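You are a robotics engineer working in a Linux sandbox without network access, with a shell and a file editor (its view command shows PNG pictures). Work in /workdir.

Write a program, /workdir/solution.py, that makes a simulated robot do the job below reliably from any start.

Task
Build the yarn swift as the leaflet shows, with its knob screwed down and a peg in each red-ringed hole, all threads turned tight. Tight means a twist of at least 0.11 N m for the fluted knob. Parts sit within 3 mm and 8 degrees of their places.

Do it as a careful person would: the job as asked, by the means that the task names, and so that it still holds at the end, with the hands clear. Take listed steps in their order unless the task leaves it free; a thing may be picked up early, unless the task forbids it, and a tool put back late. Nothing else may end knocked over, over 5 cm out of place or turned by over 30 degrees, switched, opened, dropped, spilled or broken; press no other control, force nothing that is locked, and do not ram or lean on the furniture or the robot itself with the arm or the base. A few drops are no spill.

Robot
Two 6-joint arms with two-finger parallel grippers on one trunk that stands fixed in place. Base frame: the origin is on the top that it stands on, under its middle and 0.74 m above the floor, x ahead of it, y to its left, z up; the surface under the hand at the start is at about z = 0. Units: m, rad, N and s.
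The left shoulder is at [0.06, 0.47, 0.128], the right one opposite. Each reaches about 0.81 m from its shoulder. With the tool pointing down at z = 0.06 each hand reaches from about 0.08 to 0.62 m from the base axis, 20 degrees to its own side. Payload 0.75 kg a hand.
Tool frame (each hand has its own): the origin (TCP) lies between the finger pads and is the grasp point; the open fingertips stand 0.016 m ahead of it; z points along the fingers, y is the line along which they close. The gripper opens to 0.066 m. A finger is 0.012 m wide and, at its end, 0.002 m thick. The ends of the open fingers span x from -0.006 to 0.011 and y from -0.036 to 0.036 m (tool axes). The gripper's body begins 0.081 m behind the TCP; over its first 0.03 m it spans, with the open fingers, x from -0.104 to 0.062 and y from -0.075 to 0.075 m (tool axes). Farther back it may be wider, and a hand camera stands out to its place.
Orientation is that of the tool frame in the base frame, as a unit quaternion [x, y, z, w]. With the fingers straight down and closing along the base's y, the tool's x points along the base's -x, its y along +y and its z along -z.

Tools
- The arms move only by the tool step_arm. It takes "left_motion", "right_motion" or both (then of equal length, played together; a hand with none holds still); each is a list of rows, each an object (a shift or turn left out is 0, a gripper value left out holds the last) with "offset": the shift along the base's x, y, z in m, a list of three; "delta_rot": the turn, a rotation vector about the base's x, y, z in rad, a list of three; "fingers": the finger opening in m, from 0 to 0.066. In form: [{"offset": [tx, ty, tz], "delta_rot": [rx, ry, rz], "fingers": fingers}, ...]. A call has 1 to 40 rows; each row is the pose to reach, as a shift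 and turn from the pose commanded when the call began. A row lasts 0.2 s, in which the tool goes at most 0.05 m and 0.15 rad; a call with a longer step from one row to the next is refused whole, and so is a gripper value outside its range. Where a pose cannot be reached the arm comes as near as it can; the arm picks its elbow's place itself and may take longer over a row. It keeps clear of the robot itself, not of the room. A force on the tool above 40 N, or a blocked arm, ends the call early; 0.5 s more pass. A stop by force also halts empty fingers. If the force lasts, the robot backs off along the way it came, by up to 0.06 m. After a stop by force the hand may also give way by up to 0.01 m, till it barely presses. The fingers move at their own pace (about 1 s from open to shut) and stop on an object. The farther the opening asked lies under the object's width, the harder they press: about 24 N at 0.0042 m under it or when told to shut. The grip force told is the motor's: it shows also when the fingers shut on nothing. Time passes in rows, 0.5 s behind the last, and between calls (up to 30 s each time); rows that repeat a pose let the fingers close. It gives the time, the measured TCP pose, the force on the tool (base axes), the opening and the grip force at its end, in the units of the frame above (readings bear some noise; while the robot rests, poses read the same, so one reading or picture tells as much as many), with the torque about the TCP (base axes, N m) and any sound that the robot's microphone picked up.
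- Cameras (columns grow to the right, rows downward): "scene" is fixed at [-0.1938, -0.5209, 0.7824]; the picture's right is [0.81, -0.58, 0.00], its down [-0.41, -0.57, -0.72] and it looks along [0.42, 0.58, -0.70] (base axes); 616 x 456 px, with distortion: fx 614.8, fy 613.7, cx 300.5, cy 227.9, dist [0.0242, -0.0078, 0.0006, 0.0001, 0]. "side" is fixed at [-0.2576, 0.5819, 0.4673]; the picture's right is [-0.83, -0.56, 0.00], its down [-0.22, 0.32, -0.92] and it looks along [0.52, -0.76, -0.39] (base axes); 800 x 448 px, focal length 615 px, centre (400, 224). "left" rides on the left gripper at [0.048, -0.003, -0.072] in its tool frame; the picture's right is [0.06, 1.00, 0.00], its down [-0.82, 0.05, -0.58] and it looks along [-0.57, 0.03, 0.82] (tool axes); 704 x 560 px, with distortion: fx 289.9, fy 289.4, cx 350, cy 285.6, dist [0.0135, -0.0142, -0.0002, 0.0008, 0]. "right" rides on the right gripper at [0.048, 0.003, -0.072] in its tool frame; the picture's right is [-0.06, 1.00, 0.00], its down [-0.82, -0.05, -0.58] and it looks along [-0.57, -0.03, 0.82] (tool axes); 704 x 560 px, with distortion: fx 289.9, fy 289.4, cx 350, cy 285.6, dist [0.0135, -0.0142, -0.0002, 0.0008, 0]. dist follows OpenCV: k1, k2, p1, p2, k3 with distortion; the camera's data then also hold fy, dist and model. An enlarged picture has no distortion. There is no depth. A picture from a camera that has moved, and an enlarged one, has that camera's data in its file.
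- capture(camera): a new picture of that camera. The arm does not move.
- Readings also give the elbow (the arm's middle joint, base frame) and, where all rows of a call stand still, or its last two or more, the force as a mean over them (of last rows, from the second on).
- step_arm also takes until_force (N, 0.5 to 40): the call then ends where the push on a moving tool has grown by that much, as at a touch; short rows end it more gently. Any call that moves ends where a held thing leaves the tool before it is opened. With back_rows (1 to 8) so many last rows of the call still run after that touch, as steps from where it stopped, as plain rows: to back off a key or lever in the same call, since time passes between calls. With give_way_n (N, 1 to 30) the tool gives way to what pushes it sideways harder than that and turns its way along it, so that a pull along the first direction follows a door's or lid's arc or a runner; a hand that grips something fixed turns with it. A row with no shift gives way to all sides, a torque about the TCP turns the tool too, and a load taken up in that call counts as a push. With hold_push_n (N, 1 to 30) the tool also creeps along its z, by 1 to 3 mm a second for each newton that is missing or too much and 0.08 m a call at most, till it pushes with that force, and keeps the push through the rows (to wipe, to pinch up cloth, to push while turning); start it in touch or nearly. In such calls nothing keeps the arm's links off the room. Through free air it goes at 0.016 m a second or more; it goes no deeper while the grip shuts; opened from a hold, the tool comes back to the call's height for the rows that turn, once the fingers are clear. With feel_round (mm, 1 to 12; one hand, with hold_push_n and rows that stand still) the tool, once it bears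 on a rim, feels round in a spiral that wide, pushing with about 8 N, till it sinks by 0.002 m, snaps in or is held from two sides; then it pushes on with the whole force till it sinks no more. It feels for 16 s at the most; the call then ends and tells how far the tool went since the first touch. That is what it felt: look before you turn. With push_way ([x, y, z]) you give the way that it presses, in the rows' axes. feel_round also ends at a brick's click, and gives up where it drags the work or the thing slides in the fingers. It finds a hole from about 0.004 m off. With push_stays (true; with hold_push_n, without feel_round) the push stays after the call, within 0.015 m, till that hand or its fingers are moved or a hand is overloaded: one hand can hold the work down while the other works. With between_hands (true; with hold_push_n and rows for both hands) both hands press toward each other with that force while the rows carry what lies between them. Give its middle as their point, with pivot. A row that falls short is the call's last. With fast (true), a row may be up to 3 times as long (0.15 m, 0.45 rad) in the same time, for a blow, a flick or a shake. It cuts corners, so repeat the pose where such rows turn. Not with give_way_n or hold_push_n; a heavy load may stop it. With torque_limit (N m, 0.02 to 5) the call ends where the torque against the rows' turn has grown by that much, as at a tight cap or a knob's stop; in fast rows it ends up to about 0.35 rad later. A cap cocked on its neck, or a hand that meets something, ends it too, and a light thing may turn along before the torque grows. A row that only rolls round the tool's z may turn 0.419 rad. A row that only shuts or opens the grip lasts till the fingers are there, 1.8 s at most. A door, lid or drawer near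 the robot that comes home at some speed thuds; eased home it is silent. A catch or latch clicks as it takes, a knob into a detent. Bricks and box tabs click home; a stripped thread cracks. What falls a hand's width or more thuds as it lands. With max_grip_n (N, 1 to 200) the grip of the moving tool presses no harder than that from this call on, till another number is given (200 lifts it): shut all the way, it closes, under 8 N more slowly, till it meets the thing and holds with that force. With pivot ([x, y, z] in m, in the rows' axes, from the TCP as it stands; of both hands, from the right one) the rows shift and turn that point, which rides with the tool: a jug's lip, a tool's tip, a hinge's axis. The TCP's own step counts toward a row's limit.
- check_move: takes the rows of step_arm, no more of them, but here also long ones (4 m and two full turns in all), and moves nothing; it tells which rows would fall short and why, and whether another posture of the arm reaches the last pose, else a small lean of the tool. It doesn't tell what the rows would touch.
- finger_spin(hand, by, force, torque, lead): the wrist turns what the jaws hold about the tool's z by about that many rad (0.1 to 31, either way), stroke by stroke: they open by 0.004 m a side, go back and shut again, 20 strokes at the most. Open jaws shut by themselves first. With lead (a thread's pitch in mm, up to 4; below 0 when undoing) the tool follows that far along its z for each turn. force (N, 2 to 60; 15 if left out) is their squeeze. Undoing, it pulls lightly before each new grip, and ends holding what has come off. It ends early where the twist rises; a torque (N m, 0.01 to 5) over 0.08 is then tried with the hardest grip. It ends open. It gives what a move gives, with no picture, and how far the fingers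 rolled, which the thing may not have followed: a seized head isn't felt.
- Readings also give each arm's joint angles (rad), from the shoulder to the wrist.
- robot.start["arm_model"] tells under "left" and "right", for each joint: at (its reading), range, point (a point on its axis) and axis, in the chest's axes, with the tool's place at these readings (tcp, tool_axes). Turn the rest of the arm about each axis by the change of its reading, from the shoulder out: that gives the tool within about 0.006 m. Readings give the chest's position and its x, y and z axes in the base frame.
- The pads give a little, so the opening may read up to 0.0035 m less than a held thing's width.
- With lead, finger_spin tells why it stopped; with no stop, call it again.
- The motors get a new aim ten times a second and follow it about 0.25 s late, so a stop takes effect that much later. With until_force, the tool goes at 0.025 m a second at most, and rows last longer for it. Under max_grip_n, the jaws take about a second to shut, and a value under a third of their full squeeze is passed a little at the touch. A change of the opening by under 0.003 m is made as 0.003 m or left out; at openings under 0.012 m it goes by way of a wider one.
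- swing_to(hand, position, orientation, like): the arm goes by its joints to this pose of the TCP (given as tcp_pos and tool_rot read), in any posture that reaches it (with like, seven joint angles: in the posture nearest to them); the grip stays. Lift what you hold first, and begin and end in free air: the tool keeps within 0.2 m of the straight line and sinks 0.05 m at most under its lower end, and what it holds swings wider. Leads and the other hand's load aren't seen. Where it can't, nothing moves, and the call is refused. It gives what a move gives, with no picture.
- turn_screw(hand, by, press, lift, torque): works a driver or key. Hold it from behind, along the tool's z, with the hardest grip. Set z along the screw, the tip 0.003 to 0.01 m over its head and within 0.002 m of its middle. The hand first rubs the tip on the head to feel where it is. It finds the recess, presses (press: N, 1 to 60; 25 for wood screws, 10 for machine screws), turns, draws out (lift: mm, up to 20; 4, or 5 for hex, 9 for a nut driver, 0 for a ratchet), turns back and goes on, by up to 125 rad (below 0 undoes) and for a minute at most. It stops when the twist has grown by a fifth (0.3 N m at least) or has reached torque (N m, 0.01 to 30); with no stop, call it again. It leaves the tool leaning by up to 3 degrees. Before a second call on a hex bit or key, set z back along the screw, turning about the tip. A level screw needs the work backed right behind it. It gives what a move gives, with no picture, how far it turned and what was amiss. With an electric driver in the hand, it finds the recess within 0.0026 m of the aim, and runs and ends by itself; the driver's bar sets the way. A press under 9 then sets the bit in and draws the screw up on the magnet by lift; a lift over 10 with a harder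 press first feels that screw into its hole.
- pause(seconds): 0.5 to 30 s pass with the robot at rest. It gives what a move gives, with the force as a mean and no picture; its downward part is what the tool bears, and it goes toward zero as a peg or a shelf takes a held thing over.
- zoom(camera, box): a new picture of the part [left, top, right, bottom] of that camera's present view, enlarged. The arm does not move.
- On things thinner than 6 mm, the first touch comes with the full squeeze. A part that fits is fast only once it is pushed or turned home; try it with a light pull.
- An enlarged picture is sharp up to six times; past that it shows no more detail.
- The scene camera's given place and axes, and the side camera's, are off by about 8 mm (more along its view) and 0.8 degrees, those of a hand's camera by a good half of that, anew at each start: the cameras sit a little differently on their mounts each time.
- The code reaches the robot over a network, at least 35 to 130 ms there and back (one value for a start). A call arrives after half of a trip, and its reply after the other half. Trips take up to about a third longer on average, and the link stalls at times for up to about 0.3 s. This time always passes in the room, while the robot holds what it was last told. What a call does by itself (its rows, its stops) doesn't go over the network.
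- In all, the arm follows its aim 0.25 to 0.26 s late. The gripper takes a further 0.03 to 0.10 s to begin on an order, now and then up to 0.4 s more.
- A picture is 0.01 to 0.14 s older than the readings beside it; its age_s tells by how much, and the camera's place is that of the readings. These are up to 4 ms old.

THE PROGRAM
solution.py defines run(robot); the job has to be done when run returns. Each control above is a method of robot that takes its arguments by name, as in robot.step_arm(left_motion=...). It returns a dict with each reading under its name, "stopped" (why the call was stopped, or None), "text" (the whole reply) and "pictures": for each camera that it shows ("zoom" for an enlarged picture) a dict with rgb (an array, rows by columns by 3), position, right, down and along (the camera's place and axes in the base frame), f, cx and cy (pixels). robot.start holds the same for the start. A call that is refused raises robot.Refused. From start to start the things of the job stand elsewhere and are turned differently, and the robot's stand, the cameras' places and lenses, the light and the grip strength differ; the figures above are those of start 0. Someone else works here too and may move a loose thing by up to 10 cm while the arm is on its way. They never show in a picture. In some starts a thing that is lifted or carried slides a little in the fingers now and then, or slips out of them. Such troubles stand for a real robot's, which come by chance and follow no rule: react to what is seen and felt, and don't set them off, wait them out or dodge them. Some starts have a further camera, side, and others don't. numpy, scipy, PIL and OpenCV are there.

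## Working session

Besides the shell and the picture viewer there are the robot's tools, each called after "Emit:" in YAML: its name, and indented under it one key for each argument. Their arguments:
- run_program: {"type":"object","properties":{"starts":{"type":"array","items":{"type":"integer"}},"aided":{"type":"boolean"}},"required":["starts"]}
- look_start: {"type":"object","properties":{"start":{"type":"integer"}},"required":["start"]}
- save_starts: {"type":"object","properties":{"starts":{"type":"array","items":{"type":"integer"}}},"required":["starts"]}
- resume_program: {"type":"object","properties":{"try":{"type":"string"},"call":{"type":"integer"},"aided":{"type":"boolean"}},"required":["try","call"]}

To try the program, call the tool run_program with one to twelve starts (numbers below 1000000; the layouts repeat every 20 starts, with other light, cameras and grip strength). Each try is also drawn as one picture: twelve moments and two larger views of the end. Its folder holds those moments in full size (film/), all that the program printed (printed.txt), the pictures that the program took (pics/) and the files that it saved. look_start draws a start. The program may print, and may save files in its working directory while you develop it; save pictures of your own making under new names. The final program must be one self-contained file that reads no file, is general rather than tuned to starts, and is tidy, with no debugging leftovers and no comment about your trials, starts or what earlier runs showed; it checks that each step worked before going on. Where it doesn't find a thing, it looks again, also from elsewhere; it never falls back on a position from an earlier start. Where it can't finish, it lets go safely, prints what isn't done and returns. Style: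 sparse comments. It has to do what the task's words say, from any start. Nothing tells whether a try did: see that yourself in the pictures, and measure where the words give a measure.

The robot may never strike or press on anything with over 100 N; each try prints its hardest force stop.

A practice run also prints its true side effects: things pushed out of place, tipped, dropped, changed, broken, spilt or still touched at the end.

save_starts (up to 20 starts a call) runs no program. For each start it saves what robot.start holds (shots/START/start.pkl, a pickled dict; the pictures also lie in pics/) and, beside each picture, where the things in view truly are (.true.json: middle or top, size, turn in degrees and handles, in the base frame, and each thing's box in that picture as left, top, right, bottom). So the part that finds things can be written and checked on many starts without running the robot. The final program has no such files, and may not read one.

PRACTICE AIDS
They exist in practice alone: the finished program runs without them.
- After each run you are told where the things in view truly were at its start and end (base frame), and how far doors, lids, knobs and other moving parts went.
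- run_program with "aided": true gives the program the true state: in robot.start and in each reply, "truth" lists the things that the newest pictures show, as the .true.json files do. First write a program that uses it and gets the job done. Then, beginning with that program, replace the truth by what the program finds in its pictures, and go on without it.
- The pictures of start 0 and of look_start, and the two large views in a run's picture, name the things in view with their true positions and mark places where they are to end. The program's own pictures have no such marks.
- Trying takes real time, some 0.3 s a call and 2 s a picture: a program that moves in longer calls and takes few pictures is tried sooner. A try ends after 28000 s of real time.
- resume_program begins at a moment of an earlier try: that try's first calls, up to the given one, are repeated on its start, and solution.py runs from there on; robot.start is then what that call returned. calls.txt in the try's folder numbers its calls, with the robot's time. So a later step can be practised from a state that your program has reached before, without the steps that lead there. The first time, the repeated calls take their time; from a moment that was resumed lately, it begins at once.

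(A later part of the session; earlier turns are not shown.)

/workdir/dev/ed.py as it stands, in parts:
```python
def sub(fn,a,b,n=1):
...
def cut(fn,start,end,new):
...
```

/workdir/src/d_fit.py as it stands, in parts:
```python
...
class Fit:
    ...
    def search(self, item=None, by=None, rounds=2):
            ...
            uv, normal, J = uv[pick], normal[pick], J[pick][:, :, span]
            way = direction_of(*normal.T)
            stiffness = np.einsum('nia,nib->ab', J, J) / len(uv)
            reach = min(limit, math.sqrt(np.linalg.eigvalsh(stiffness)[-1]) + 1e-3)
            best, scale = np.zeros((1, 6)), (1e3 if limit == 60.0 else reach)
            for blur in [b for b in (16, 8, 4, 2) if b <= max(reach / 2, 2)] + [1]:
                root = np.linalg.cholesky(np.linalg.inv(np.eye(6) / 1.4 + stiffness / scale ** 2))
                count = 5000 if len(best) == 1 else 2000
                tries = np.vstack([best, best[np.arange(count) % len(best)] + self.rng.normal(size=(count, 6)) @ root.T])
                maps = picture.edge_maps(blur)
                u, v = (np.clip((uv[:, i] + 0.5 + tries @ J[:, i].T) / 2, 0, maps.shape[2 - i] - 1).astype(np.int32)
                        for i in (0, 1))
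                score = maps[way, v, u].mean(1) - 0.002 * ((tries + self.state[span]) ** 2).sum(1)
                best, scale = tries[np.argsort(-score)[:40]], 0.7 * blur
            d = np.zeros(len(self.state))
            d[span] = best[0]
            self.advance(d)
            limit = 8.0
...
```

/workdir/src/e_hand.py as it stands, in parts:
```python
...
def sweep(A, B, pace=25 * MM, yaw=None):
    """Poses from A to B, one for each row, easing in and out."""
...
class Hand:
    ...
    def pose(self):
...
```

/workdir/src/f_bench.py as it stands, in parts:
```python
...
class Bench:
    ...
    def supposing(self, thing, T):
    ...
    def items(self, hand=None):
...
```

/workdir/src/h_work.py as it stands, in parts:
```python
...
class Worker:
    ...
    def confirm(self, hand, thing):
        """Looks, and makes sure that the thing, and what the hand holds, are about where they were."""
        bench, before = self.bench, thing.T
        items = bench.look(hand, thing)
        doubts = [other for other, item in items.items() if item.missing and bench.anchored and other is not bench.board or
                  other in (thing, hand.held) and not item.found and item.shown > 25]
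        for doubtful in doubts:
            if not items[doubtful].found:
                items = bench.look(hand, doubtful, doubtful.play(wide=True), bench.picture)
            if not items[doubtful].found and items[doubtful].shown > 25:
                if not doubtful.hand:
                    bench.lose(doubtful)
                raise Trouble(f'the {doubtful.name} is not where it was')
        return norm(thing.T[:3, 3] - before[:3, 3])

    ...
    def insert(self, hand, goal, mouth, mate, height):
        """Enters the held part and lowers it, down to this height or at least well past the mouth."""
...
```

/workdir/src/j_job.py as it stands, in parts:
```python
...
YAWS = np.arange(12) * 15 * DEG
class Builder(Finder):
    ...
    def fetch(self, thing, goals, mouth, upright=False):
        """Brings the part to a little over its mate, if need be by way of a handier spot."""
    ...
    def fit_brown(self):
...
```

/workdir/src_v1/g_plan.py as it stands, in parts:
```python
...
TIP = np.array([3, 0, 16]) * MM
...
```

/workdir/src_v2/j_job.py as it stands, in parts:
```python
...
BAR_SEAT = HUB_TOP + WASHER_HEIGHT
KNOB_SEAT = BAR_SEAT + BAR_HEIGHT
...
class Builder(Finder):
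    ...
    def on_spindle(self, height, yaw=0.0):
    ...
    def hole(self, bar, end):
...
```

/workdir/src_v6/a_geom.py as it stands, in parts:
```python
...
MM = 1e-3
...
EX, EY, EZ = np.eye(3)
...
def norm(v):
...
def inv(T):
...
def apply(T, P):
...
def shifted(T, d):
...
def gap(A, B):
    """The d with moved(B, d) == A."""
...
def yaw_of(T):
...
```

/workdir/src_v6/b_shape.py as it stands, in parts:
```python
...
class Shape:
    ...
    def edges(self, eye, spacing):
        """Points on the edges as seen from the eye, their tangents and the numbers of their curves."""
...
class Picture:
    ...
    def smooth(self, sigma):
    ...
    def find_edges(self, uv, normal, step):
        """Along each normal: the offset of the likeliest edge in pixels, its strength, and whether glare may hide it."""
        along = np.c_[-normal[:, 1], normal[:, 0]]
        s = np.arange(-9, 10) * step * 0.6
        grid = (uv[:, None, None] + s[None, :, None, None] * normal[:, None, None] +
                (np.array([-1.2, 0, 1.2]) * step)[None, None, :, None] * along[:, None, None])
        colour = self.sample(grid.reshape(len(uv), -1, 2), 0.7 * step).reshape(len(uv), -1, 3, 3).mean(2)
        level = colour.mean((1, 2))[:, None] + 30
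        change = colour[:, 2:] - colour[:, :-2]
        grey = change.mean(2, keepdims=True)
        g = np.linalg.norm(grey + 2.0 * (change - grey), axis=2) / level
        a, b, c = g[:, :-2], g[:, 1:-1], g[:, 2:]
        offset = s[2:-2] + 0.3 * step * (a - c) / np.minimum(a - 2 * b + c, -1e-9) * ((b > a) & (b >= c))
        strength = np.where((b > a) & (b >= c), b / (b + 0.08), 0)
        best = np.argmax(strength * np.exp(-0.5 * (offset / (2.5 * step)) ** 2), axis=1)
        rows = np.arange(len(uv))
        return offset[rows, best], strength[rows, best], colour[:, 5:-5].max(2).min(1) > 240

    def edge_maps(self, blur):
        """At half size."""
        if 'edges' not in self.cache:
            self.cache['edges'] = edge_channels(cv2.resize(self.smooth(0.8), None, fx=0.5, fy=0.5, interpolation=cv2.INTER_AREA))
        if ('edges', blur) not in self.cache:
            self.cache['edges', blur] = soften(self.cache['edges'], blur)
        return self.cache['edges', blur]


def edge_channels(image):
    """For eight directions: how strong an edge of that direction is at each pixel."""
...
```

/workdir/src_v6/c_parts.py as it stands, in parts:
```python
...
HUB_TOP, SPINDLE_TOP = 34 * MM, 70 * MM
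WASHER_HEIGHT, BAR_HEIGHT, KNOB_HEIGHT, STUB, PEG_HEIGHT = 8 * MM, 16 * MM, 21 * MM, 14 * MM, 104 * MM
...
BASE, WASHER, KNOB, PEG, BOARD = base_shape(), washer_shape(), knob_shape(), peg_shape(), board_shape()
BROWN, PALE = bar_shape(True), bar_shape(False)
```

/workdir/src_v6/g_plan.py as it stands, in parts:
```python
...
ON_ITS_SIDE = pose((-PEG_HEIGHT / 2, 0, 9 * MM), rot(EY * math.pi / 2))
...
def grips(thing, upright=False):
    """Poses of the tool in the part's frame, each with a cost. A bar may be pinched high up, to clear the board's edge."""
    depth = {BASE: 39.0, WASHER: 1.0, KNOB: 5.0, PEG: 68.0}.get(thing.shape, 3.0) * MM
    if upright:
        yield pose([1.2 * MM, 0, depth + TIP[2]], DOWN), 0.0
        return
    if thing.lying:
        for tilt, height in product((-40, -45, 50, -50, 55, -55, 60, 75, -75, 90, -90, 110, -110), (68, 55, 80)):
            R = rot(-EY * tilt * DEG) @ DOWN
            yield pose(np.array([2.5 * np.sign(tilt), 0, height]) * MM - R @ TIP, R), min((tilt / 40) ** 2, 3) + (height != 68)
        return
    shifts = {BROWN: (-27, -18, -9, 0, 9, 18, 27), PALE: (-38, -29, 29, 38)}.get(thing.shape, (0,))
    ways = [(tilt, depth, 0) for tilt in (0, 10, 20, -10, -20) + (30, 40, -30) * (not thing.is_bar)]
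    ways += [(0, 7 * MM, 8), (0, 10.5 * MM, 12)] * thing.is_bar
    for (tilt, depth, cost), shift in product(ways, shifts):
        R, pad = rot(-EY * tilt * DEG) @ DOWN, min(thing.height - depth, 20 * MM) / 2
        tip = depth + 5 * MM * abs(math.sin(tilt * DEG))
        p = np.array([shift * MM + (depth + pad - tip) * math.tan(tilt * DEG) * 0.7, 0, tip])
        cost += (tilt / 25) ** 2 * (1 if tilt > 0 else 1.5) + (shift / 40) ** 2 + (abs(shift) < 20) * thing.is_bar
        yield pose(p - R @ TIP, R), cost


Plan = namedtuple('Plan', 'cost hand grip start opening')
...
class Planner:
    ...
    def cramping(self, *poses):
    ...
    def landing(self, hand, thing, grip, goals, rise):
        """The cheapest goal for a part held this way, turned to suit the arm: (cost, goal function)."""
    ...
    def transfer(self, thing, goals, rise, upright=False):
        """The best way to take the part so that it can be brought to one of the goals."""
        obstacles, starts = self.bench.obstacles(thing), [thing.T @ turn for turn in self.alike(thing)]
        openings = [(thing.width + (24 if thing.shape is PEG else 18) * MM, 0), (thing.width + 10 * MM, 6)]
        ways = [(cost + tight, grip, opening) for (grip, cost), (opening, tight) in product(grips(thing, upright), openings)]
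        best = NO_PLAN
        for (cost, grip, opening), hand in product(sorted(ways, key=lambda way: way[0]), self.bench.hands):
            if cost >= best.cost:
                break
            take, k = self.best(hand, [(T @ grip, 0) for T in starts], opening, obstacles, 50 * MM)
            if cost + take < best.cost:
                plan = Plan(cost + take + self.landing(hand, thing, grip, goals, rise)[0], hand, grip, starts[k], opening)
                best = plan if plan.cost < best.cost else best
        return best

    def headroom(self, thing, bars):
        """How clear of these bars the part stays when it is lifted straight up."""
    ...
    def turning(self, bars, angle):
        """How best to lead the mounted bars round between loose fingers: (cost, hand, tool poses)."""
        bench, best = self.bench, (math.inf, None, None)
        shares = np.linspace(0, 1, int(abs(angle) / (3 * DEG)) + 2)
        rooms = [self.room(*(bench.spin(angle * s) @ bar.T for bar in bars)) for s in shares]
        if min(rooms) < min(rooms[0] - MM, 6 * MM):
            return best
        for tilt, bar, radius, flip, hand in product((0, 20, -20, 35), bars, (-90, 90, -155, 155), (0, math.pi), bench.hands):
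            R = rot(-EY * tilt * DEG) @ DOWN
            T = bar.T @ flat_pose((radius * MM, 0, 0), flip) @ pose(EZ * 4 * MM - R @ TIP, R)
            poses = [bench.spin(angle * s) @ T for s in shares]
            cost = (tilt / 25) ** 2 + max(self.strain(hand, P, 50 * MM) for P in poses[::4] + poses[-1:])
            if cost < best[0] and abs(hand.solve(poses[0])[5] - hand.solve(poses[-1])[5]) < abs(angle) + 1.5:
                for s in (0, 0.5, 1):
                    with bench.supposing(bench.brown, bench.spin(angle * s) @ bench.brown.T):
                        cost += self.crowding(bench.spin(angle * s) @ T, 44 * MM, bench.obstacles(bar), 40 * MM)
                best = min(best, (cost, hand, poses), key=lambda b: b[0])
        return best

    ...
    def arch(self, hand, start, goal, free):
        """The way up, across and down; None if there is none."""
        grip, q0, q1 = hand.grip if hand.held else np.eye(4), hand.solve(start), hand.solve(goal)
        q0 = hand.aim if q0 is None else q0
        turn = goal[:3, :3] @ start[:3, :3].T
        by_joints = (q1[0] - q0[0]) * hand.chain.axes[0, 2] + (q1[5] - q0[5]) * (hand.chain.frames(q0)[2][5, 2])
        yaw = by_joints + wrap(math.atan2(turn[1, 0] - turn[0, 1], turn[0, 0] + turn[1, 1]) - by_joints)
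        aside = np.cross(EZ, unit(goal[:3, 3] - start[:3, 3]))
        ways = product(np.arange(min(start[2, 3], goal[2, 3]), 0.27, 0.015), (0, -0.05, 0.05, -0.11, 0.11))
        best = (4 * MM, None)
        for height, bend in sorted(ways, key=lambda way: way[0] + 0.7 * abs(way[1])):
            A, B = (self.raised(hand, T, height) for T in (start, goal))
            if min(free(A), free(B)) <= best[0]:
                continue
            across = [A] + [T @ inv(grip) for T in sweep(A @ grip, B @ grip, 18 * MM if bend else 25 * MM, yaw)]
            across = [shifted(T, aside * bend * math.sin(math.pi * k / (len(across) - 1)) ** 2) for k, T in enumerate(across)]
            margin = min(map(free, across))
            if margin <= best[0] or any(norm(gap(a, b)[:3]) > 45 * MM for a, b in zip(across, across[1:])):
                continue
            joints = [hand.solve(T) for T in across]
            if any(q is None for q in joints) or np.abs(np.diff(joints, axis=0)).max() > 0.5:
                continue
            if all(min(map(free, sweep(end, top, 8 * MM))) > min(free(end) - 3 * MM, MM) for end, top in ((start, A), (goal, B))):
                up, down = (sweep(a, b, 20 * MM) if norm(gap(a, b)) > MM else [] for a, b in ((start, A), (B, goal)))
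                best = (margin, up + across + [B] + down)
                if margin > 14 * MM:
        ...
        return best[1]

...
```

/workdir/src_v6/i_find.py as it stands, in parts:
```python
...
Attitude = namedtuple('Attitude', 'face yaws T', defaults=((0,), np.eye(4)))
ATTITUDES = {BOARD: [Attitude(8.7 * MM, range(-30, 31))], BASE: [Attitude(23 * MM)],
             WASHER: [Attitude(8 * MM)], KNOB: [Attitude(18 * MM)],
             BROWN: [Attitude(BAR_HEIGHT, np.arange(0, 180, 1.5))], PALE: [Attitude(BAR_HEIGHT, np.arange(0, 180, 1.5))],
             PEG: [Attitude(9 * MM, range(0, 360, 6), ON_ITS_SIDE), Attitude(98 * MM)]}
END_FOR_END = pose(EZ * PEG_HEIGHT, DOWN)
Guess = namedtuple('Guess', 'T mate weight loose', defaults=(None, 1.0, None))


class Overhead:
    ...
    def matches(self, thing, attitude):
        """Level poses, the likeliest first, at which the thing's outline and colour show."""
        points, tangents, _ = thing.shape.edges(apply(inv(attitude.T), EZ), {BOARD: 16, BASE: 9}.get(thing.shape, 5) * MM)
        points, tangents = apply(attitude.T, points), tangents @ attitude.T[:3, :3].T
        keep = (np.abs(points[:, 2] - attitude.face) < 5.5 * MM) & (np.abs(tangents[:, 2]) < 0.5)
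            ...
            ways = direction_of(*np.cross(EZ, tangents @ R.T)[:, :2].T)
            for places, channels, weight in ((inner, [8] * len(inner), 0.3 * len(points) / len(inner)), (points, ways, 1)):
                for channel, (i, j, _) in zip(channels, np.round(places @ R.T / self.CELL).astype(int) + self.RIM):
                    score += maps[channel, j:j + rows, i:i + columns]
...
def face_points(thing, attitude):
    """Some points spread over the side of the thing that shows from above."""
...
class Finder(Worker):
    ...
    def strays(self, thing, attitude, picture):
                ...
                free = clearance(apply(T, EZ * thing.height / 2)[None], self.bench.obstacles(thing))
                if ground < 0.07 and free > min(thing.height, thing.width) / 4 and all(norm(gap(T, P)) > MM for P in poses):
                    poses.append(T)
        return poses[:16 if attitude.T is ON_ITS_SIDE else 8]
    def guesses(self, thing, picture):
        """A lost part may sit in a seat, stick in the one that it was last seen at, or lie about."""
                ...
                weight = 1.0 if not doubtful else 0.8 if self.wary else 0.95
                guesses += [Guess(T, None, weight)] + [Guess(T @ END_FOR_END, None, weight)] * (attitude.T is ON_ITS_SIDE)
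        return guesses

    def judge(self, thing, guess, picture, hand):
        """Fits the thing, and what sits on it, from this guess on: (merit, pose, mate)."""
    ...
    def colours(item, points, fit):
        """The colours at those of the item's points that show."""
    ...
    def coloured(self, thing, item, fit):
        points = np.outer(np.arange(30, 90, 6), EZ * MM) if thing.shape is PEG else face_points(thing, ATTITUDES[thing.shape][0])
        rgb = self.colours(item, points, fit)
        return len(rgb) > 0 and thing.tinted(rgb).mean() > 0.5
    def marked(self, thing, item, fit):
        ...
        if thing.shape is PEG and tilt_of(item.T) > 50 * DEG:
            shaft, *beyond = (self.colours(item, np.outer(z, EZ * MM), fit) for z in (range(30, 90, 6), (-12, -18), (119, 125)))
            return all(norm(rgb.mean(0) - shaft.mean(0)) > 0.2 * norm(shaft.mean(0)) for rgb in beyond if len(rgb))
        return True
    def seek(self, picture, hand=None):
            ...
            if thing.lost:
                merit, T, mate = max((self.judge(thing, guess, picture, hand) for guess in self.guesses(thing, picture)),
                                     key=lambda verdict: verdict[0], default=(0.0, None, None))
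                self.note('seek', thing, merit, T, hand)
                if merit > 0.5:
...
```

```bash
cd /workdir; cat src/j_job.py
```

```text
from i_find import *

# ---------------------------------------------------------------- the job

PITCH, STROKE, KNOB_SLACK = 1.25 * MM, 2.6, 24 * MM
YAWS = np.arange(12) * 15 * DEG


class Builder(Finder):
    def __init__(self, robot):
        super().__init__(robot)
        self.drawn, self.tight, self.idle_twists = False, False, []

    def turn_cross(self, angle, hand, poses):
        bench = self.bench
        self.note('turn', angle)
        bar = min(self.bench.mounted, key=lambda bar: abs(apply(inv(bar.T) @ poses[0], TIP)[1]))
        self.straddle(hand, bar, inv(bar.T) @ poses[0], 44 * MM)
        hand.set_fingers(bar.width + 4 * MM)
        start = hand.aimed
        hand.follow([bench.spin(angle * s) @ start for s in np.r_[np.linspace(0, 1, len(poses)), [1] * 4]])
        bench.put(bench.brown, bench.spin(angle) @ bench.brown.T)
        hand.set_fingers(44 * MM)
        self.withdraw(hand)
        self.confirm(hand, bench.brown)

    def turn_till(self, rate, enough):
        """Turns the cross as little as it takes for rate() to fall under enough, or else to its lowest."""
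        bench, best = self.bench, (rate(), None)
        for angle in [side * k * 15 * DEG for k in range(1, 7) for side in (1, -1)] * bool(bench.mounted):
            if best[0] < enough:
                break
            with bench.supposing(bench.brown, bench.spin(angle) @ bench.brown.T):
                rating = rate() + 0.2 * enough
            if rating < best[0]:
                _, hand, poses = self.planner.turning(bench.mounted, angle)
                best = (rating, (angle, hand, poses)) if hand else best
        if best[1]:
            self.turn_cross(*best[1])

    def make_room(self):
        """Draws the base aside by its spindle, by no more than 4 cm, if the cross would not fit where it stands."""
        bench, base, planner = self.bench, self.bench.base, self.planner
        room = lambda: max(planner.room(*(bench.on_spindle(BAR_SEAT, yaw + k * math.pi / 2) for k in (0, 1))) for yaw in YAWS[:6])
        if self.drawn or room() > 10 * MM:
            return
        ways = []
        for shift in lattice((-40, -40, 0), (40, 40, 0), 10):
            with bench.supposing(base, shifted(base.T, shift)):
                rim = apply(base.T, HULLS[BASE] + EZ * 6 * MM)
                on_felt = np.all(np.abs(apply(inv(bench.board.T), rim)[:, :2]) < BOARD_REACH + 10 * MM)
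                if norm(shift) < 41 * MM and on_felt and clearance(rim, bench.obstacles(base)) > 6 * MM:
                    ways.append((min(room(), 30 * MM) - norm(shift) / 4, shift))
        gain, shift = max(ways, key=lambda way: way[0], default=(-math.inf, None))
        plan = planner.transfer(base, [(lambda: shifted(base.T, shift), 0)], 40 * MM) if gain > room() else NO_PLAN
        if plan.hand:
            hand = plan.hand
            self.note('draw', (shift / MM).round())
            self.straddle(hand, base, inv(base.T) @ plan.start @ plan.grip, plan.opening)
            hand.set_fingers(0.0)
            self.drawn, start = True, hand.pose
            gone = lambda: gap(hand.pose, start)[:3] * [1, 1, 0]
            while norm(shift - gone()) > 8 * MM and norm(gap(hand.aimed, hand.pose)[:3]) < 45 * MM:
                hand.go(shifted(hand.aimed, 0.6 * (shift - gone())), 4 * MM)
            bench.put(base, shifted(base.T, gone()))
            hand.go(hand.pose)
            hand.set_fingers(plan.opening)
            self.withdraw(hand)
            self.confirm(hand, base)

    def fetch(self, thing, goals, mouth, upright=False):
        """Brings the part to a little over its mate, if need be by way of a handier spot."""
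        planner, height = self.planner, mouth + 12 * MM
        if not thing.hand:
            if self.bench.mounted and thing.T[2, 3] < 40 * MM:
                self.turn_till(lambda: 30 * MM / max(planner.headroom(thing, self.bench.mounted), MM), 2.0)
            transfer = lambda: planner.transfer(thing, goals, height + 5 * MM, upright)
            if transfer().cost > 12:
                self.turn_till(lambda: transfer().cost, 12)
            if transfer().cost > 18:
                cost, plan, spot = planner.relay(thing, goals, height + 5 * MM, upright)
                if cost < transfer().cost:
                    self.take(thing, plan)
                    self.put_down(plan.hand, [spot])
            if transfer().cost == math.inf:
                raise Trouble(f'the {thing.name} is out of reach')
            self.take(thing, transfer())
        if planner.landing(thing.hand, thing, inv(thing.hand.grip), goals, height + 5 * MM)[0] == math.inf:
            self.put_down(thing.hand)
            raise Trouble(f'the {thing.name} has to be taken differently')
        return thing.hand, self.carry(thing.hand, goals, height)

    def height_of(self, hand, thing, goal):
        """Looks how high over its place a part has come to rest."""
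        thing.T = shifted(goal(), EZ * np.clip(thing.T[2, 3] - goal()[2, 3], 0, 0.03) / 2)
        if not self.bench.look(hand, thing, spread((0.3, 0.3, 7), (2, 2, 2 * thing.is_bar)))[thing].found:
            thing.on, thing.lost = None, True
            raise Trouble(f'the {thing.name} is not where it was left')
        self.note('rests', thing.T[:3, 3] - goal()[:3, 3])
        return thing.T[2, 3] - goal()[2, 3]

    def leave(self, hand, goal, mate):
        """Lets the part slide home between loose fingers, shaking it if it hangs, and checks that it has."""
        thing = hand.held
        self.let_go(hand, 4 * MM)
        thing.on = mate
        for reach in (4, 4, 6, 6):
            height = self.height_of(hand, thing, goal)
            if height < 2.5 * MM:
                break
            T = hand.aimed
            hand.follow([shifted(T, T[:3, 1] * reach * MM * s) for s in (0.5, 1, 1, 0, -1, -1, -0.5, 0, 0)])
        if thing.shape is PEG and height > thing.slack:
            self.grasp(hand, thing, thing.T)
            raise Trouble('the peg hangs in its hole')
        hand.set_fingers(thing.width + (22 if thing.shape is PEG else 12) * MM)
        self.withdraw(hand)
        if self.height_of(hand, thing, goal) > thing.slack:
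            thing.on = None
            raise Trouble(f'the {thing.name} has not gone home')

    def fit_washer(self):
        base, mouth = self.bench.base, SPINDLE_TOP - HUB_TOP
        if not self.bench.washer.hand:
            self.make_room()
        hand, goal = self.fetch(self.bench.washer, [(lambda: self.bench.on_spindle(HUB_TOP), 0)], mouth)
        self.confirm(hand, base)
        self.insert(hand, goal, mouth, base, MM)
        self.leave(hand, goal, base)

    def fit_brown(self):
        bench, mouth = self.bench, SPINDLE_TOP - BAR_SEAT
        goals = []
        for yaw in YAWS:
            with bench.supposing(bench.brown, self.bench.on_spindle(BAR_SEAT, yaw)):
                crossed = [(lambda: self.bench.on_spindle(BAR_SEAT, yaw + math.pi / 2), 0)]
                covered = [self.planner.headroom(part, [bench.brown]) < 16 * MM for part in (bench.pale, bench.knob)]
                cost = 12 if covered[0] else min(self.planner.transfer(bench.pale, crossed, 40 * MM).cost, 12)
            goals.append((lambda yaw=yaw: self.bench.on_spindle(BAR_SEAT, yaw), cost + 4 * covered[1] + self.planner.cramping(crossed[0][0]())))
        hand, goal = self.fetch(bench.brown, goals, mouth)
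        self.confirm(hand, bench.base)
        self.insert(hand, goal, mouth, bench.base, mouth - 12 * MM)
        self.leave(hand, goal, bench.base)

    def fit_pale(self):
        bench, mouth = self.bench, SPINDLE_TOP - BAR_SEAT - BAR_HEIGHT / 2
        crossed = lambda: self.bench.on_spindle(BAR_SEAT, yaw_of(bench.brown.T) + math.pi / 2)
        hand, goal = self.fetch(bench.pale, [(crossed, 0)], mouth)
        self.confirm(hand, bench.base)
        self.confirm(hand, bench.brown)
        self.insert(hand, goal, mouth, bench.base, mouth - 12 * MM)
        self.leave(hand, goal, bench.brown)

    def fit_knob(self):
        bench, mouth = self.bench, SPINDLE_TOP - KNOB_SEAT
        hand, goal = self.fetch(bench.knob, [(lambda: self.bench.on_spindle(KNOB_SEAT), 0)], mouth, upright=True)
        self.confirm(hand, bench.base)
        self.note('grip', (hand.grip[:2, 3] / MM).round(1), round(tilt_of(hand.grip @ pose(R=DOWN)) / DEG))
        if norm(hand.grip[:2, 3]) > 3.5 * MM or tilt_of(hand.grip @ pose(R=DOWN)) > 5 * DEG:
            self.put_down(hand)
            raise Trouble('the knob sits askew in the fingers')
        self.enter(hand, goal, mouth, bench.base)
        self.stroke(hand, False)
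        self.confirm(hand, bench.base)
        if self.miss(hand, goal())[2] > mouth - 2 * MM:
            raise Trouble('the knob has not caught the thread')
        self.let_go(hand, KNOB_SLACK)
        bench.knob.on = bench.base
        self.screw_down(hand)

    def stroke(self, hand, near):
        """Turns the gripped knob as far as the wrist goes; tells whether it has met resistance."""
        angle = STROKE - hand.rolled
        try:
            hand.roll(angle, PITCH * angle / (2 * math.pi), 0.07 if near else 0.13, torque_limit=0.1 if near else 0.25)
        except Trouble as stop:
            if 'torque' not in str(stop):
                raise
            return True
        if not near:
            self.idle_twists.append(hand.twist)
        return hand.twist > np.median(self.idle_twists or [0.08]) + 0.05

    def snug(self, hand):
        """Turns on by small steps until the twist, less the wrist's friction, is well over what is asked."""
        idle, firm, twist = np.median(self.idle_twists or [0.08]), 0, 0.1
        while hand.rolled < 2.9:
            hand.roll(0.025 if twist > 0.05 else 0.07)
            twist = hand.twist - idle
            firm += twist > 0.12
            self.note('twist', twist)
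            if twist > 0.21 and firm > 1 or twist > 0.3 or firm > 16:
                return True
        return False

    def screw_down(self, hand=None):
        knob, seat = self.bench.knob, lambda: self.bench.on_spindle(KNOB_SEAT)
        if hand is None:
            plan = self.planner.transfer(knob, [(lambda: knob.T, 0)], 10 * MM, upright=True)
            if plan.hand is None:
                raise Trouble('the knob is out of reach')
            hand = plan.hand
            self.straddle(hand, knob, inv(knob.T) @ plan.start @ plan.grip, knob.width + KNOB_SLACK)
        for _ in range(16):
            hand.go(shifted(hand.aimed, EZ * 5 * MM))
            hand.roll(-STROKE - hand.rolled)
            knob.T = shifted(seat(), EZ * (knob.T[2, 3] - seat()[2, 3] - 0.5 * MM))
            if not self.bench.look(hand, knob, spread((0.3, 0.3, 2), (1, 1, 0)))[knob].found:
                self.confirm(hand, knob)
            height = knob.T[2, 3] - seat()[2, 3]
            self.note('knob', height)
            upright = rot_between(hand.pose[:3, 2], -EZ) @ hand.pose[:3, :3]
            self.settle(hand, pose(seat()[:3, 3] + EZ * (height + 22 * MM), upright), np.zeros(3), 0.6 * MM)
            hand.set_fingers(0.0)
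            if not hand.holds(knob):
                raise Trouble('the fingers have missed the knob')
            near = height < 4.4 * MM
            self.tight = self.stroke(hand, near) and near and self.snug(hand)
            hand.set_fingers(knob.width + KNOB_SLACK)
            if self.tight:
                return self.withdraw(hand)
        raise Trouble('the knob does not tighten')

    def fit_peg(self):
        bench = self.bench
        pegs = [peg for peg in bench.pegs if peg.hand] or [peg for peg in bench.pegs if not peg.on]
        holes = [(bar, end) for bar in self.bench.mounted for end in (-RING_AT, RING_AT)
                 if not any(peg.on and norm(gap(peg.T, self.bench.hole(bar, end))[:2]) < 0.02 for peg in bench.pegs)]
        goals = [(lambda hole=hole: self.bench.hole(*hole), 0) for hole in holes]
        peg = pegs[0]
        if not peg.hand:
            costs = np.array([[min(self.planner.transfer(peg, [goal], 30 * MM).cost, 20) for goal in goals] for peg in pegs])
            order = min(permutations(range(len(pegs))), key=lambda order: costs[range(len(pegs)), order].sum())
            hardest = np.argmax([cost if cost < 20 else -1 for cost in costs[range(len(pegs)), order]])
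            peg, goals = pegs[hardest], [goals[order[hardest]]]
        hand, goal = self.fetch(peg, goals, STUB)
        bar = min(holes, key=lambda hole: norm(self.bench.hole(*hole)[:3, 3] - goal()[:3, 3]))[0]
        self.confirm(hand, bar)
        self.insert(hand, goal, STUB, bar, 0.0)
        self.leave(hand, goal, bar)

    def remaining(self):
        """The steps still to do, in the leaflet's order, each with its words."""
        bench = self.bench
        steps = [(bench.washer.on, self.fit_washer, 'washer on the spindle'),
                 (bench.brown.on, self.fit_brown, 'brown bar on the washer'),
                 (bench.pale.on, self.fit_pale, 'pale bar across the brown one'),
                 (bench.knob.on, self.fit_knob, 'knob on the thread'),
                 (self.tight, self.screw_down, 'knob turned tight')]
        steps += [(peg.on, self.fit_peg, 'a peg in a red-ringed hole') for peg in bench.pegs]
        return [(step, words) for done, step, words in steps if not done]

    def recover(self):
        """After a trouble: notes what has left the fingers, and gets the hands clear."""
        reply = self.robot.pause(seconds=1.0)
        for hand in self.bench.hands:
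            hand.read(reply)
            if hand.held and not hand.holds(hand.held):
                hand.held.T, hand.held.lost = hand.pose @ hand.grip, True
                hand.held.hand = hand.held = None
            if hand.pose[2, 3] < 0.18 and not (hand.held and self.planner.headroom(hand.held, self.bench.mounted) < 0):
                if not hand.held:
                    hand.set_fingers(min(max(hand.width + 8 * MM, 30 * MM), OPEN))
                self.withdraw(hand)

    def start_afresh(self):
        """When a trouble comes again: empties the hands and looks everything over."""
        for hand in self.bench.hands:
            if hand.held:
                self.put_down(hand)
        self.look_over()

    def clear_away(self):
        """Puts down what is still held, and draws both hands back."""
        for hand in self.bench.hands:
            try:
                if hand.held:
                    try:
                        self.put_down(hand)
                    except Trouble:
                        self.set_down_here(hand)
                self.park(hand)
            except (Trouble, self.robot.Refused) as trouble:
                print(f'The {hand.name} hand stays where it is: {trouble}')

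    def build(self):
        troubles = []
        while len(troubles) < 30 and all(troubles.count(trouble) < 5 for trouble in troubles):
            try:
                if troubles:
                    self.recover()
                self.locate()
                if troubles[-2:-1] == troubles[-1:] != []:
                    self.start_afresh()
                    self.locate()
                while self.remaining():
                    self.remaining()[0][0]()
                break
            except (Trouble, self.robot.Refused) as trouble:
                print(f'Starting over from here: {trouble}')
                troubles.append((len(self.remaining()), str(trouble)))
        if self.bench.board.known:
            self.clear_away()
        for _, words in self.remaining():
            print(f'Not done: {words}')


def run(robot):
    Builder(robot).build()
```

```bash
cd /workdir; cp -r src src_v7; awk 'length>120 {print FILENAME":"FNR": "length}' src/*.py; cat dev/ed.py; cat dev/stub.py; ls start0/pics
```

```text
src/b_shape.py:147: 121
src/b_shape.py:167: 129
src/d_fit.py:119: 121
src/g_plan.py:34: 123
src/g_plan.py:42: 127
src/g_plan.py:120: 125
src/g_plan.py:127: 122
src/g_plan.py:182: 126
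src/g_plan.py:226: 126
src/g_plan.py:233: 130
src/h_work.py:58: 123
src/i_find.py:9: 121
src/i_find.py:27: 122
src/i_find.py:38: 123
src/i_find.py:114: 124
src/i_find.py:136: 122
src/i_find.py:170: 129
src/i_find.py:181: 128
src/i_find.py:190: 121
src/j_job.py:44: 130
src/j_job.py:139: 144
src/j_job.py:232: 125
def sub(fn,a,b,n=1):
    fn='/workdir/'+fn; s=open(fn).read(); assert s.count(a)>=1,(fn,a); open(fn,'w').write(s.replace(a,b) if n==0 else s.replace(a,b,n))
def cut(fn,start,end,new):
    fn='/workdir/'+fn; s=open(fn).read(); a=s.index(start); b=s.index(end,a) if end else len(s); open(fn,'w').write(s[:a]+new+s[b:])
import sys; sys.path[:0]=['/workdir/src','/workdir/dev']
from harness import *
def run(robot): main(robot)
000_left.json
000_left.png
000_right.json
000_right.png
000_scene.json
000_scene.png
000_side.json
000_side.png
```

View /workdir/start0/pics/000_scene.png

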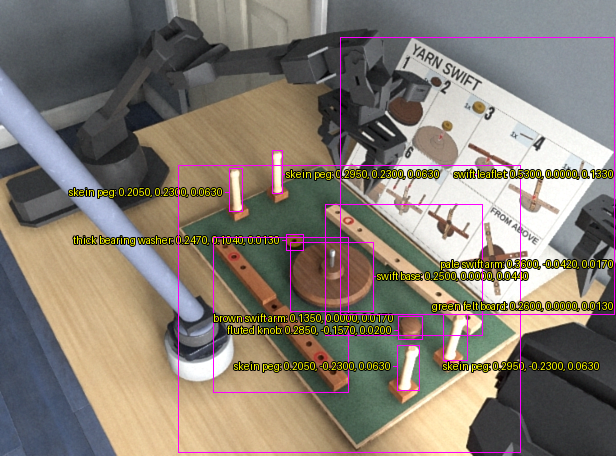

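```bash
cd /workdir; cat > /tmp/tidy1.py <<'EOF'
import sys; sys.path.insert(0,'/workdir/dev')
from ed import *
sub('src/b_shape.py','"""Along each normal: the offset of the likeliest edge in pixels, its strength, and whether glare may hide it."""','"""Along each normal: the likeliest edge\'s offset in pixels, its strength, and whether glare may hide it."""')
sub('src/b_shape.py',"""            self.cache['edges'] = edge_channels(cv2.resize(self.smooth(0.8), None, fx=0.5, fy=0.5, interpolation=cv2.INTER_AREA))
""","""            half = cv2.resize(self.smooth(0.8), None, fx=0.5, fy=0.5, interpolation=cv2.INTER_AREA)
            self.cache['edges'] = edge_channels(half)
""")
sub('src/d_fit.py',"""                tries = np.vstack([best, best[np.arange(count) % len(best)] + self.rng.normal(size=(count, 6)) @ root.T])
""","""                scatter = self.rng.normal(size=(count, 6)) @ root.T
                tries = np.vstack([best, best[np.arange(count) % len(best)] + scatter])
""")
sub('src/g_plan.py','"""Poses of the tool in the part\'s frame, each with a cost. A bar may be pinched high up, to clear the board\'s edge."""','"""Tool poses in the part\'s frame, each with a cost. A bar may be pinched high up, to clear the board\'s edge."""')
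sub('src/g_plan.py',"""            yield pose(np.array([2.5 * np.sign(tilt), 0, height]) * MM - R @ TIP, R), min((tilt / 40) ** 2, 3) + (height != 68)
""","""            tip = np.array([2.5 * np.sign(tilt), 0, height]) * MM
            yield pose(tip - R @ TIP, R), min((tilt / 40) ** 2, 3) + (height != 68)
""")
sub('src/g_plan.py',"""        ways = [(cost + tight, grip, opening) for (grip, cost), (opening, tight) in product(grips(thing, upright), openings)]
""","""        ways = [(cost + tight, grip, opening) for grip, cost in grips(thing, upright) for opening, tight in openings]
""")
sub('src/g_plan.py',"""                plan = Plan(cost + take + self.landing(hand, thing, grip, goals, rise)[0], hand, grip, starts[k], opening)
                best = plan if plan.cost < best.cost else best
""","""                total = cost + take + self.landing(hand, thing, grip, goals, rise)[0]
                best = Plan(total, hand, grip, starts[k], opening) if total < best.cost else best
""")
sub('src/g_plan.py',"""        for tilt, bar, radius, flip, hand in product((0, 20, -20, 35), bars, (-90, 90, -155, 155), (0, math.pi), bench.hands):
""","""        ways = product((0, 20, -20, 35), bars, (-90, 90, -155, 155), (0, math.pi), bench.hands)
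        for tilt, bar, radius, flip, hand in ways:
""")
sub('src/g_plan.py',"""            across = [shifted(T, aside * bend * math.sin(math.pi * k / (len(across) - 1)) ** 2) for k, T in enumerate(across)]
""","""            bows = bend * np.sin(np.linspace(0, math.pi, len(across))) ** 2
            across = [shifted(T, aside * bow) for T, bow in zip(across, bows)]
""")
sub('src/g_plan.py',"""            if all(min(map(free, sweep(end, top, 8 * MM))) > min(free(end) - 3 * MM, MM) for end, top in ((start, A), (goal, B))):
""","""            if open_above(start, A) and open_above(goal, B):
""")
sub('src/g_plan.py',"""        best = (4 * MM, None)
        for height, bend""","""        open_above = lambda end, top: min(map(free, sweep(end, top, 8 * MM))) > min(free(end) - 3 * MM, MM)
        best = (4 * MM, None)
        for height, bend""")
sub('src/h_work.py',"""        doubts = [other for other, item in items.items() if item.missing and bench.anchored and other is not bench.board or
                  other in (thing, hand.held) and not item.found and item.shown > 25]
""","""        doubts = [other for other, item in items.items()
                  if item.missing and bench.anchored and other is not bench.board or
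                  other in (thing, hand.held) and not item.found and item.shown > 25]
""")
sub('src/i_find.py',"""             BROWN: [Attitude(BAR_HEIGHT, np.arange(0, 180, 1.5))], PALE: [Attitude(BAR_HEIGHT, np.arange(0, 180, 1.5))],
""","""             **dict.fromkeys((BROWN, PALE), [Attitude(BAR_HEIGHT, np.arange(0, 180, 1.5))]),
""")
sub('src/i_find.py',"""        points, tangents, _ = thing.shape.edges(apply(inv(attitude.T), EZ), {BOARD: 16, BASE: 9}.get(thing.shape, 5) * MM)
""","""        spacing = {BOARD: 16, BASE: 9}.get(thing.shape, 5) * MM
        points, tangents, _ = thing.shape.edges(apply(inv(attitude.T), EZ), spacing)
""")
sub('src/i_find.py',"""            for places, channels, weight in ((inner, [8] * len(inner), 0.3 * len(points) / len(inner)), (points, ways, 1)):
""","""            by_colour, by_edges = (inner, [8] * len(inner), 0.3 * len(points) / len(inner)), (points, ways, 1)
            for places, channels, weight in (by_colour, by_edges):
""")
sub('src/i_find.py',"""                if ground < 0.07 and free > min(thing.height, thing.width) / 4 and all(norm(gap(T, P)) > MM for P in poses):
""","""                is_new = all(norm(gap(T, P)) > MM for P in poses)
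                if is_new and ground < 0.07 and free > min(thing.height, thing.width) / 4:
""")
sub('src/i_find.py',"""                guesses += [Guess(T, None, weight)] + [Guess(T @ END_FOR_END, None, weight)] * (attitude.T is ON_ITS_SIDE)
""","""                guesses.append(Guess(T, None, weight))
                if attitude.T is ON_ITS_SIDE:
                    guesses.append(Guess(T @ END_FOR_END, None, weight))
""")
sub('src/i_find.py',"""        points = np.outer(np.arange(30, 90, 6), EZ * MM) if thing.shape is PEG else face_points(thing, ATTITUDES[thing.shape][0])
""","""        points = SHAFT if thing.shape is PEG else face_points(thing, ATTITUDES[thing.shape][0])
""")
sub('src/i_find.py',"""END_FOR_END = pose(EZ * PEG_HEIGHT, DOWN)
""","""END_FOR_END = pose(EZ * PEG_HEIGHT, DOWN)
SHAFT = np.outer(np.arange(30, 90, 6), EZ * MM)
""")
sub('src/i_find.py',"""            shaft, *beyond = (self.colours(item, np.outer(z, EZ * MM), fit) for z in (range(30, 90, 6), (-12, -18), (119, 125)))
""","""            shaft = self.colours(item, SHAFT, fit)
            beyond = [self.colours(item, np.outer(z, EZ * MM), fit) for z in ((-12, -18), (119, 125))]
""")
sub('src/i_find.py',"""                merit, T, mate = max((self.judge(thing, guess, picture, hand) for guess in self.guesses(thing, picture)),
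                                     key=lambda verdict: verdict[0], default=(0.0, None, None))
""","""                verdicts = [self.judge(thing, guess, picture, hand) for guess in self.guesses(thing, picture)]
                merit, T, mate = max(verdicts, key=lambda verdict: verdict[0], default=(0.0, None, None))
""")
sub('src/j_job.py',"""        room = lambda: max(planner.room(*(bench.on_spindle(BAR_SEAT, yaw + k * math.pi / 2) for k in (0, 1))) for yaw in YAWS[:6])
""","""        cross = lambda yaw: [bench.on_spindle(BAR_SEAT, yaw + k * math.pi / 2) for k in (0, 1)]
        room = lambda: max(planner.room(*cross(yaw)) for yaw in YAWS[:6])
""")
cut('src/j_job.py',"    def fit_brown(self):","        hand, goal = self.fetch(bench.brown","""    def fit_brown(self):
        \"\"\"The brown bar is laid so that the pale one and the knob can still be taken and put on.\"\"\"
        bench, planner, mouth = self.bench, self.planner, SPINDLE_TOP - BAR_SEAT
        goals = []
        for yaw in YAWS:
            crossed = lambda: bench.on_spindle(BAR_SEAT, yaw + math.pi / 2)
            with bench.supposing(bench.brown, bench.on_spindle(BAR_SEAT, yaw)):
                covered = [planner.headroom(part, [bench.brown]) < 16 * MM for part in (bench.pale, bench.knob)]
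                cost = 12 if covered[0] else min(planner.transfer(bench.pale, [(crossed, 0)], 40 * MM).cost, 12)
            cost += 4 * covered[1] + planner.cramping(crossed())
            goals.append((lambda yaw=yaw: bench.on_spindle(BAR_SEAT, yaw), cost))
""")
sub('src/j_job.py',"""            costs = np.array([[min(self.planner.transfer(peg, [goal], 30 * MM).cost, 20) for goal in goals] for peg in pegs])
""","""            costs = np.minimum([[self.planner.transfer(peg, [goal], 30 * MM).cost for goal in goals] for peg in pegs], 20)
""")
EOF
python /tmp/tidy1.py; sed -i 's/self\.bench\.on_spindle(\(HUB_TOP\|KNOB_SEAT\|BAR_SEAT\)/self.bench.on_spindle(\1/' src/j_job.py; awk 'length>120 {print FILENAME":"FNR": "length": "$0}' src/*.py
```

```text
src/j_job.py:235: 122:             costs = np.minimum([[self.planner.transfer(peg, [goal], 30 * MM).cost for goal in goals] for peg in pegs], 20)
```

```bash
cd /workdir; cat > /tmp/tidy2.py <<'EOF'
import sys; sys.path.insert(0,'/workdir/dev')
from ed import *
sub('src/j_job.py',"""            costs = np.minimum([[self.planner.transfer(peg, [goal], 30 * MM).cost for goal in goals] for peg in pegs], 20)
""","""            costs = [[self.planner.transfer(peg, [goal], 30 * MM).cost for goal in goals] for peg in pegs]
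            costs = np.minimum(costs, 20)
""")
sub('src/j_job.py',"self.fetch(bench.knob, [(lambda: self.bench.on_spindle(KNOB_SEAT), 0)]","self.fetch(bench.knob, [(lambda: bench.on_spindle(KNOB_SEAT), 0)]")
sub('src/j_job.py',"crossed = lambda: self.bench.on_spindle(BAR_SEAT, yaw_of(bench.brown.T)","crossed = lambda: bench.on_spindle(BAR_SEAT, yaw_of(bench.brown.T)")
sub('src/j_job.py',"bar = min(self.bench.mounted, key=","bar = min(bench.mounted, key=")
sub('src/j_job.py',"""        holes = [(bar, end) for bar in self.bench.mounted for end in (-RING_AT, RING_AT)
                 if not any(peg.on and norm(gap(peg.T, self.bench.hole(bar, end))[:2]) < 0.02 for peg in bench.pegs)]
        goals = [(lambda hole=hole: self.bench.hole(*hole), 0) for hole in holes]""","""        holes = [(bar, end) for bar in bench.mounted for end in (-RING_AT, RING_AT)
                 if not any(peg.on and norm(gap(peg.T, bench.hole(bar, end))[:2]) < 0.02 for peg in bench.pegs)]
        goals = [(lambda hole=hole: bench.hole(*hole), 0) for hole in holes]""")
sub('src/j_job.py',"key=lambda hole: norm(self.bench.hole(*hole)","key=lambda hole: norm(bench.hole(*hole)")
EOF
python /tmp/tidy2.py; python dev/build.py; python -m py_compile solution.py; wc -l solution.py; grep -n "note\|OTHER_HOLES\|print(" solution.py
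```

```text
2053 solution.py
363:RING_AT, OTHER_HOLES = 125 * MM, (95 * MM, 155 * MM)
1530:            for bar, along, end in product(bench.mounted, (RING_AT, *OTHER_HOLES), (-1, 1)):
1998:        """After a trouble: notes what has left the fingers, and gets the hands clear."""
2028:                print(f'The {hand.name} hand stays where it is: {trouble}')
2044:                print(f'Starting over from here: {trouble}')
2049:            print(f'Not done: {words}')
```

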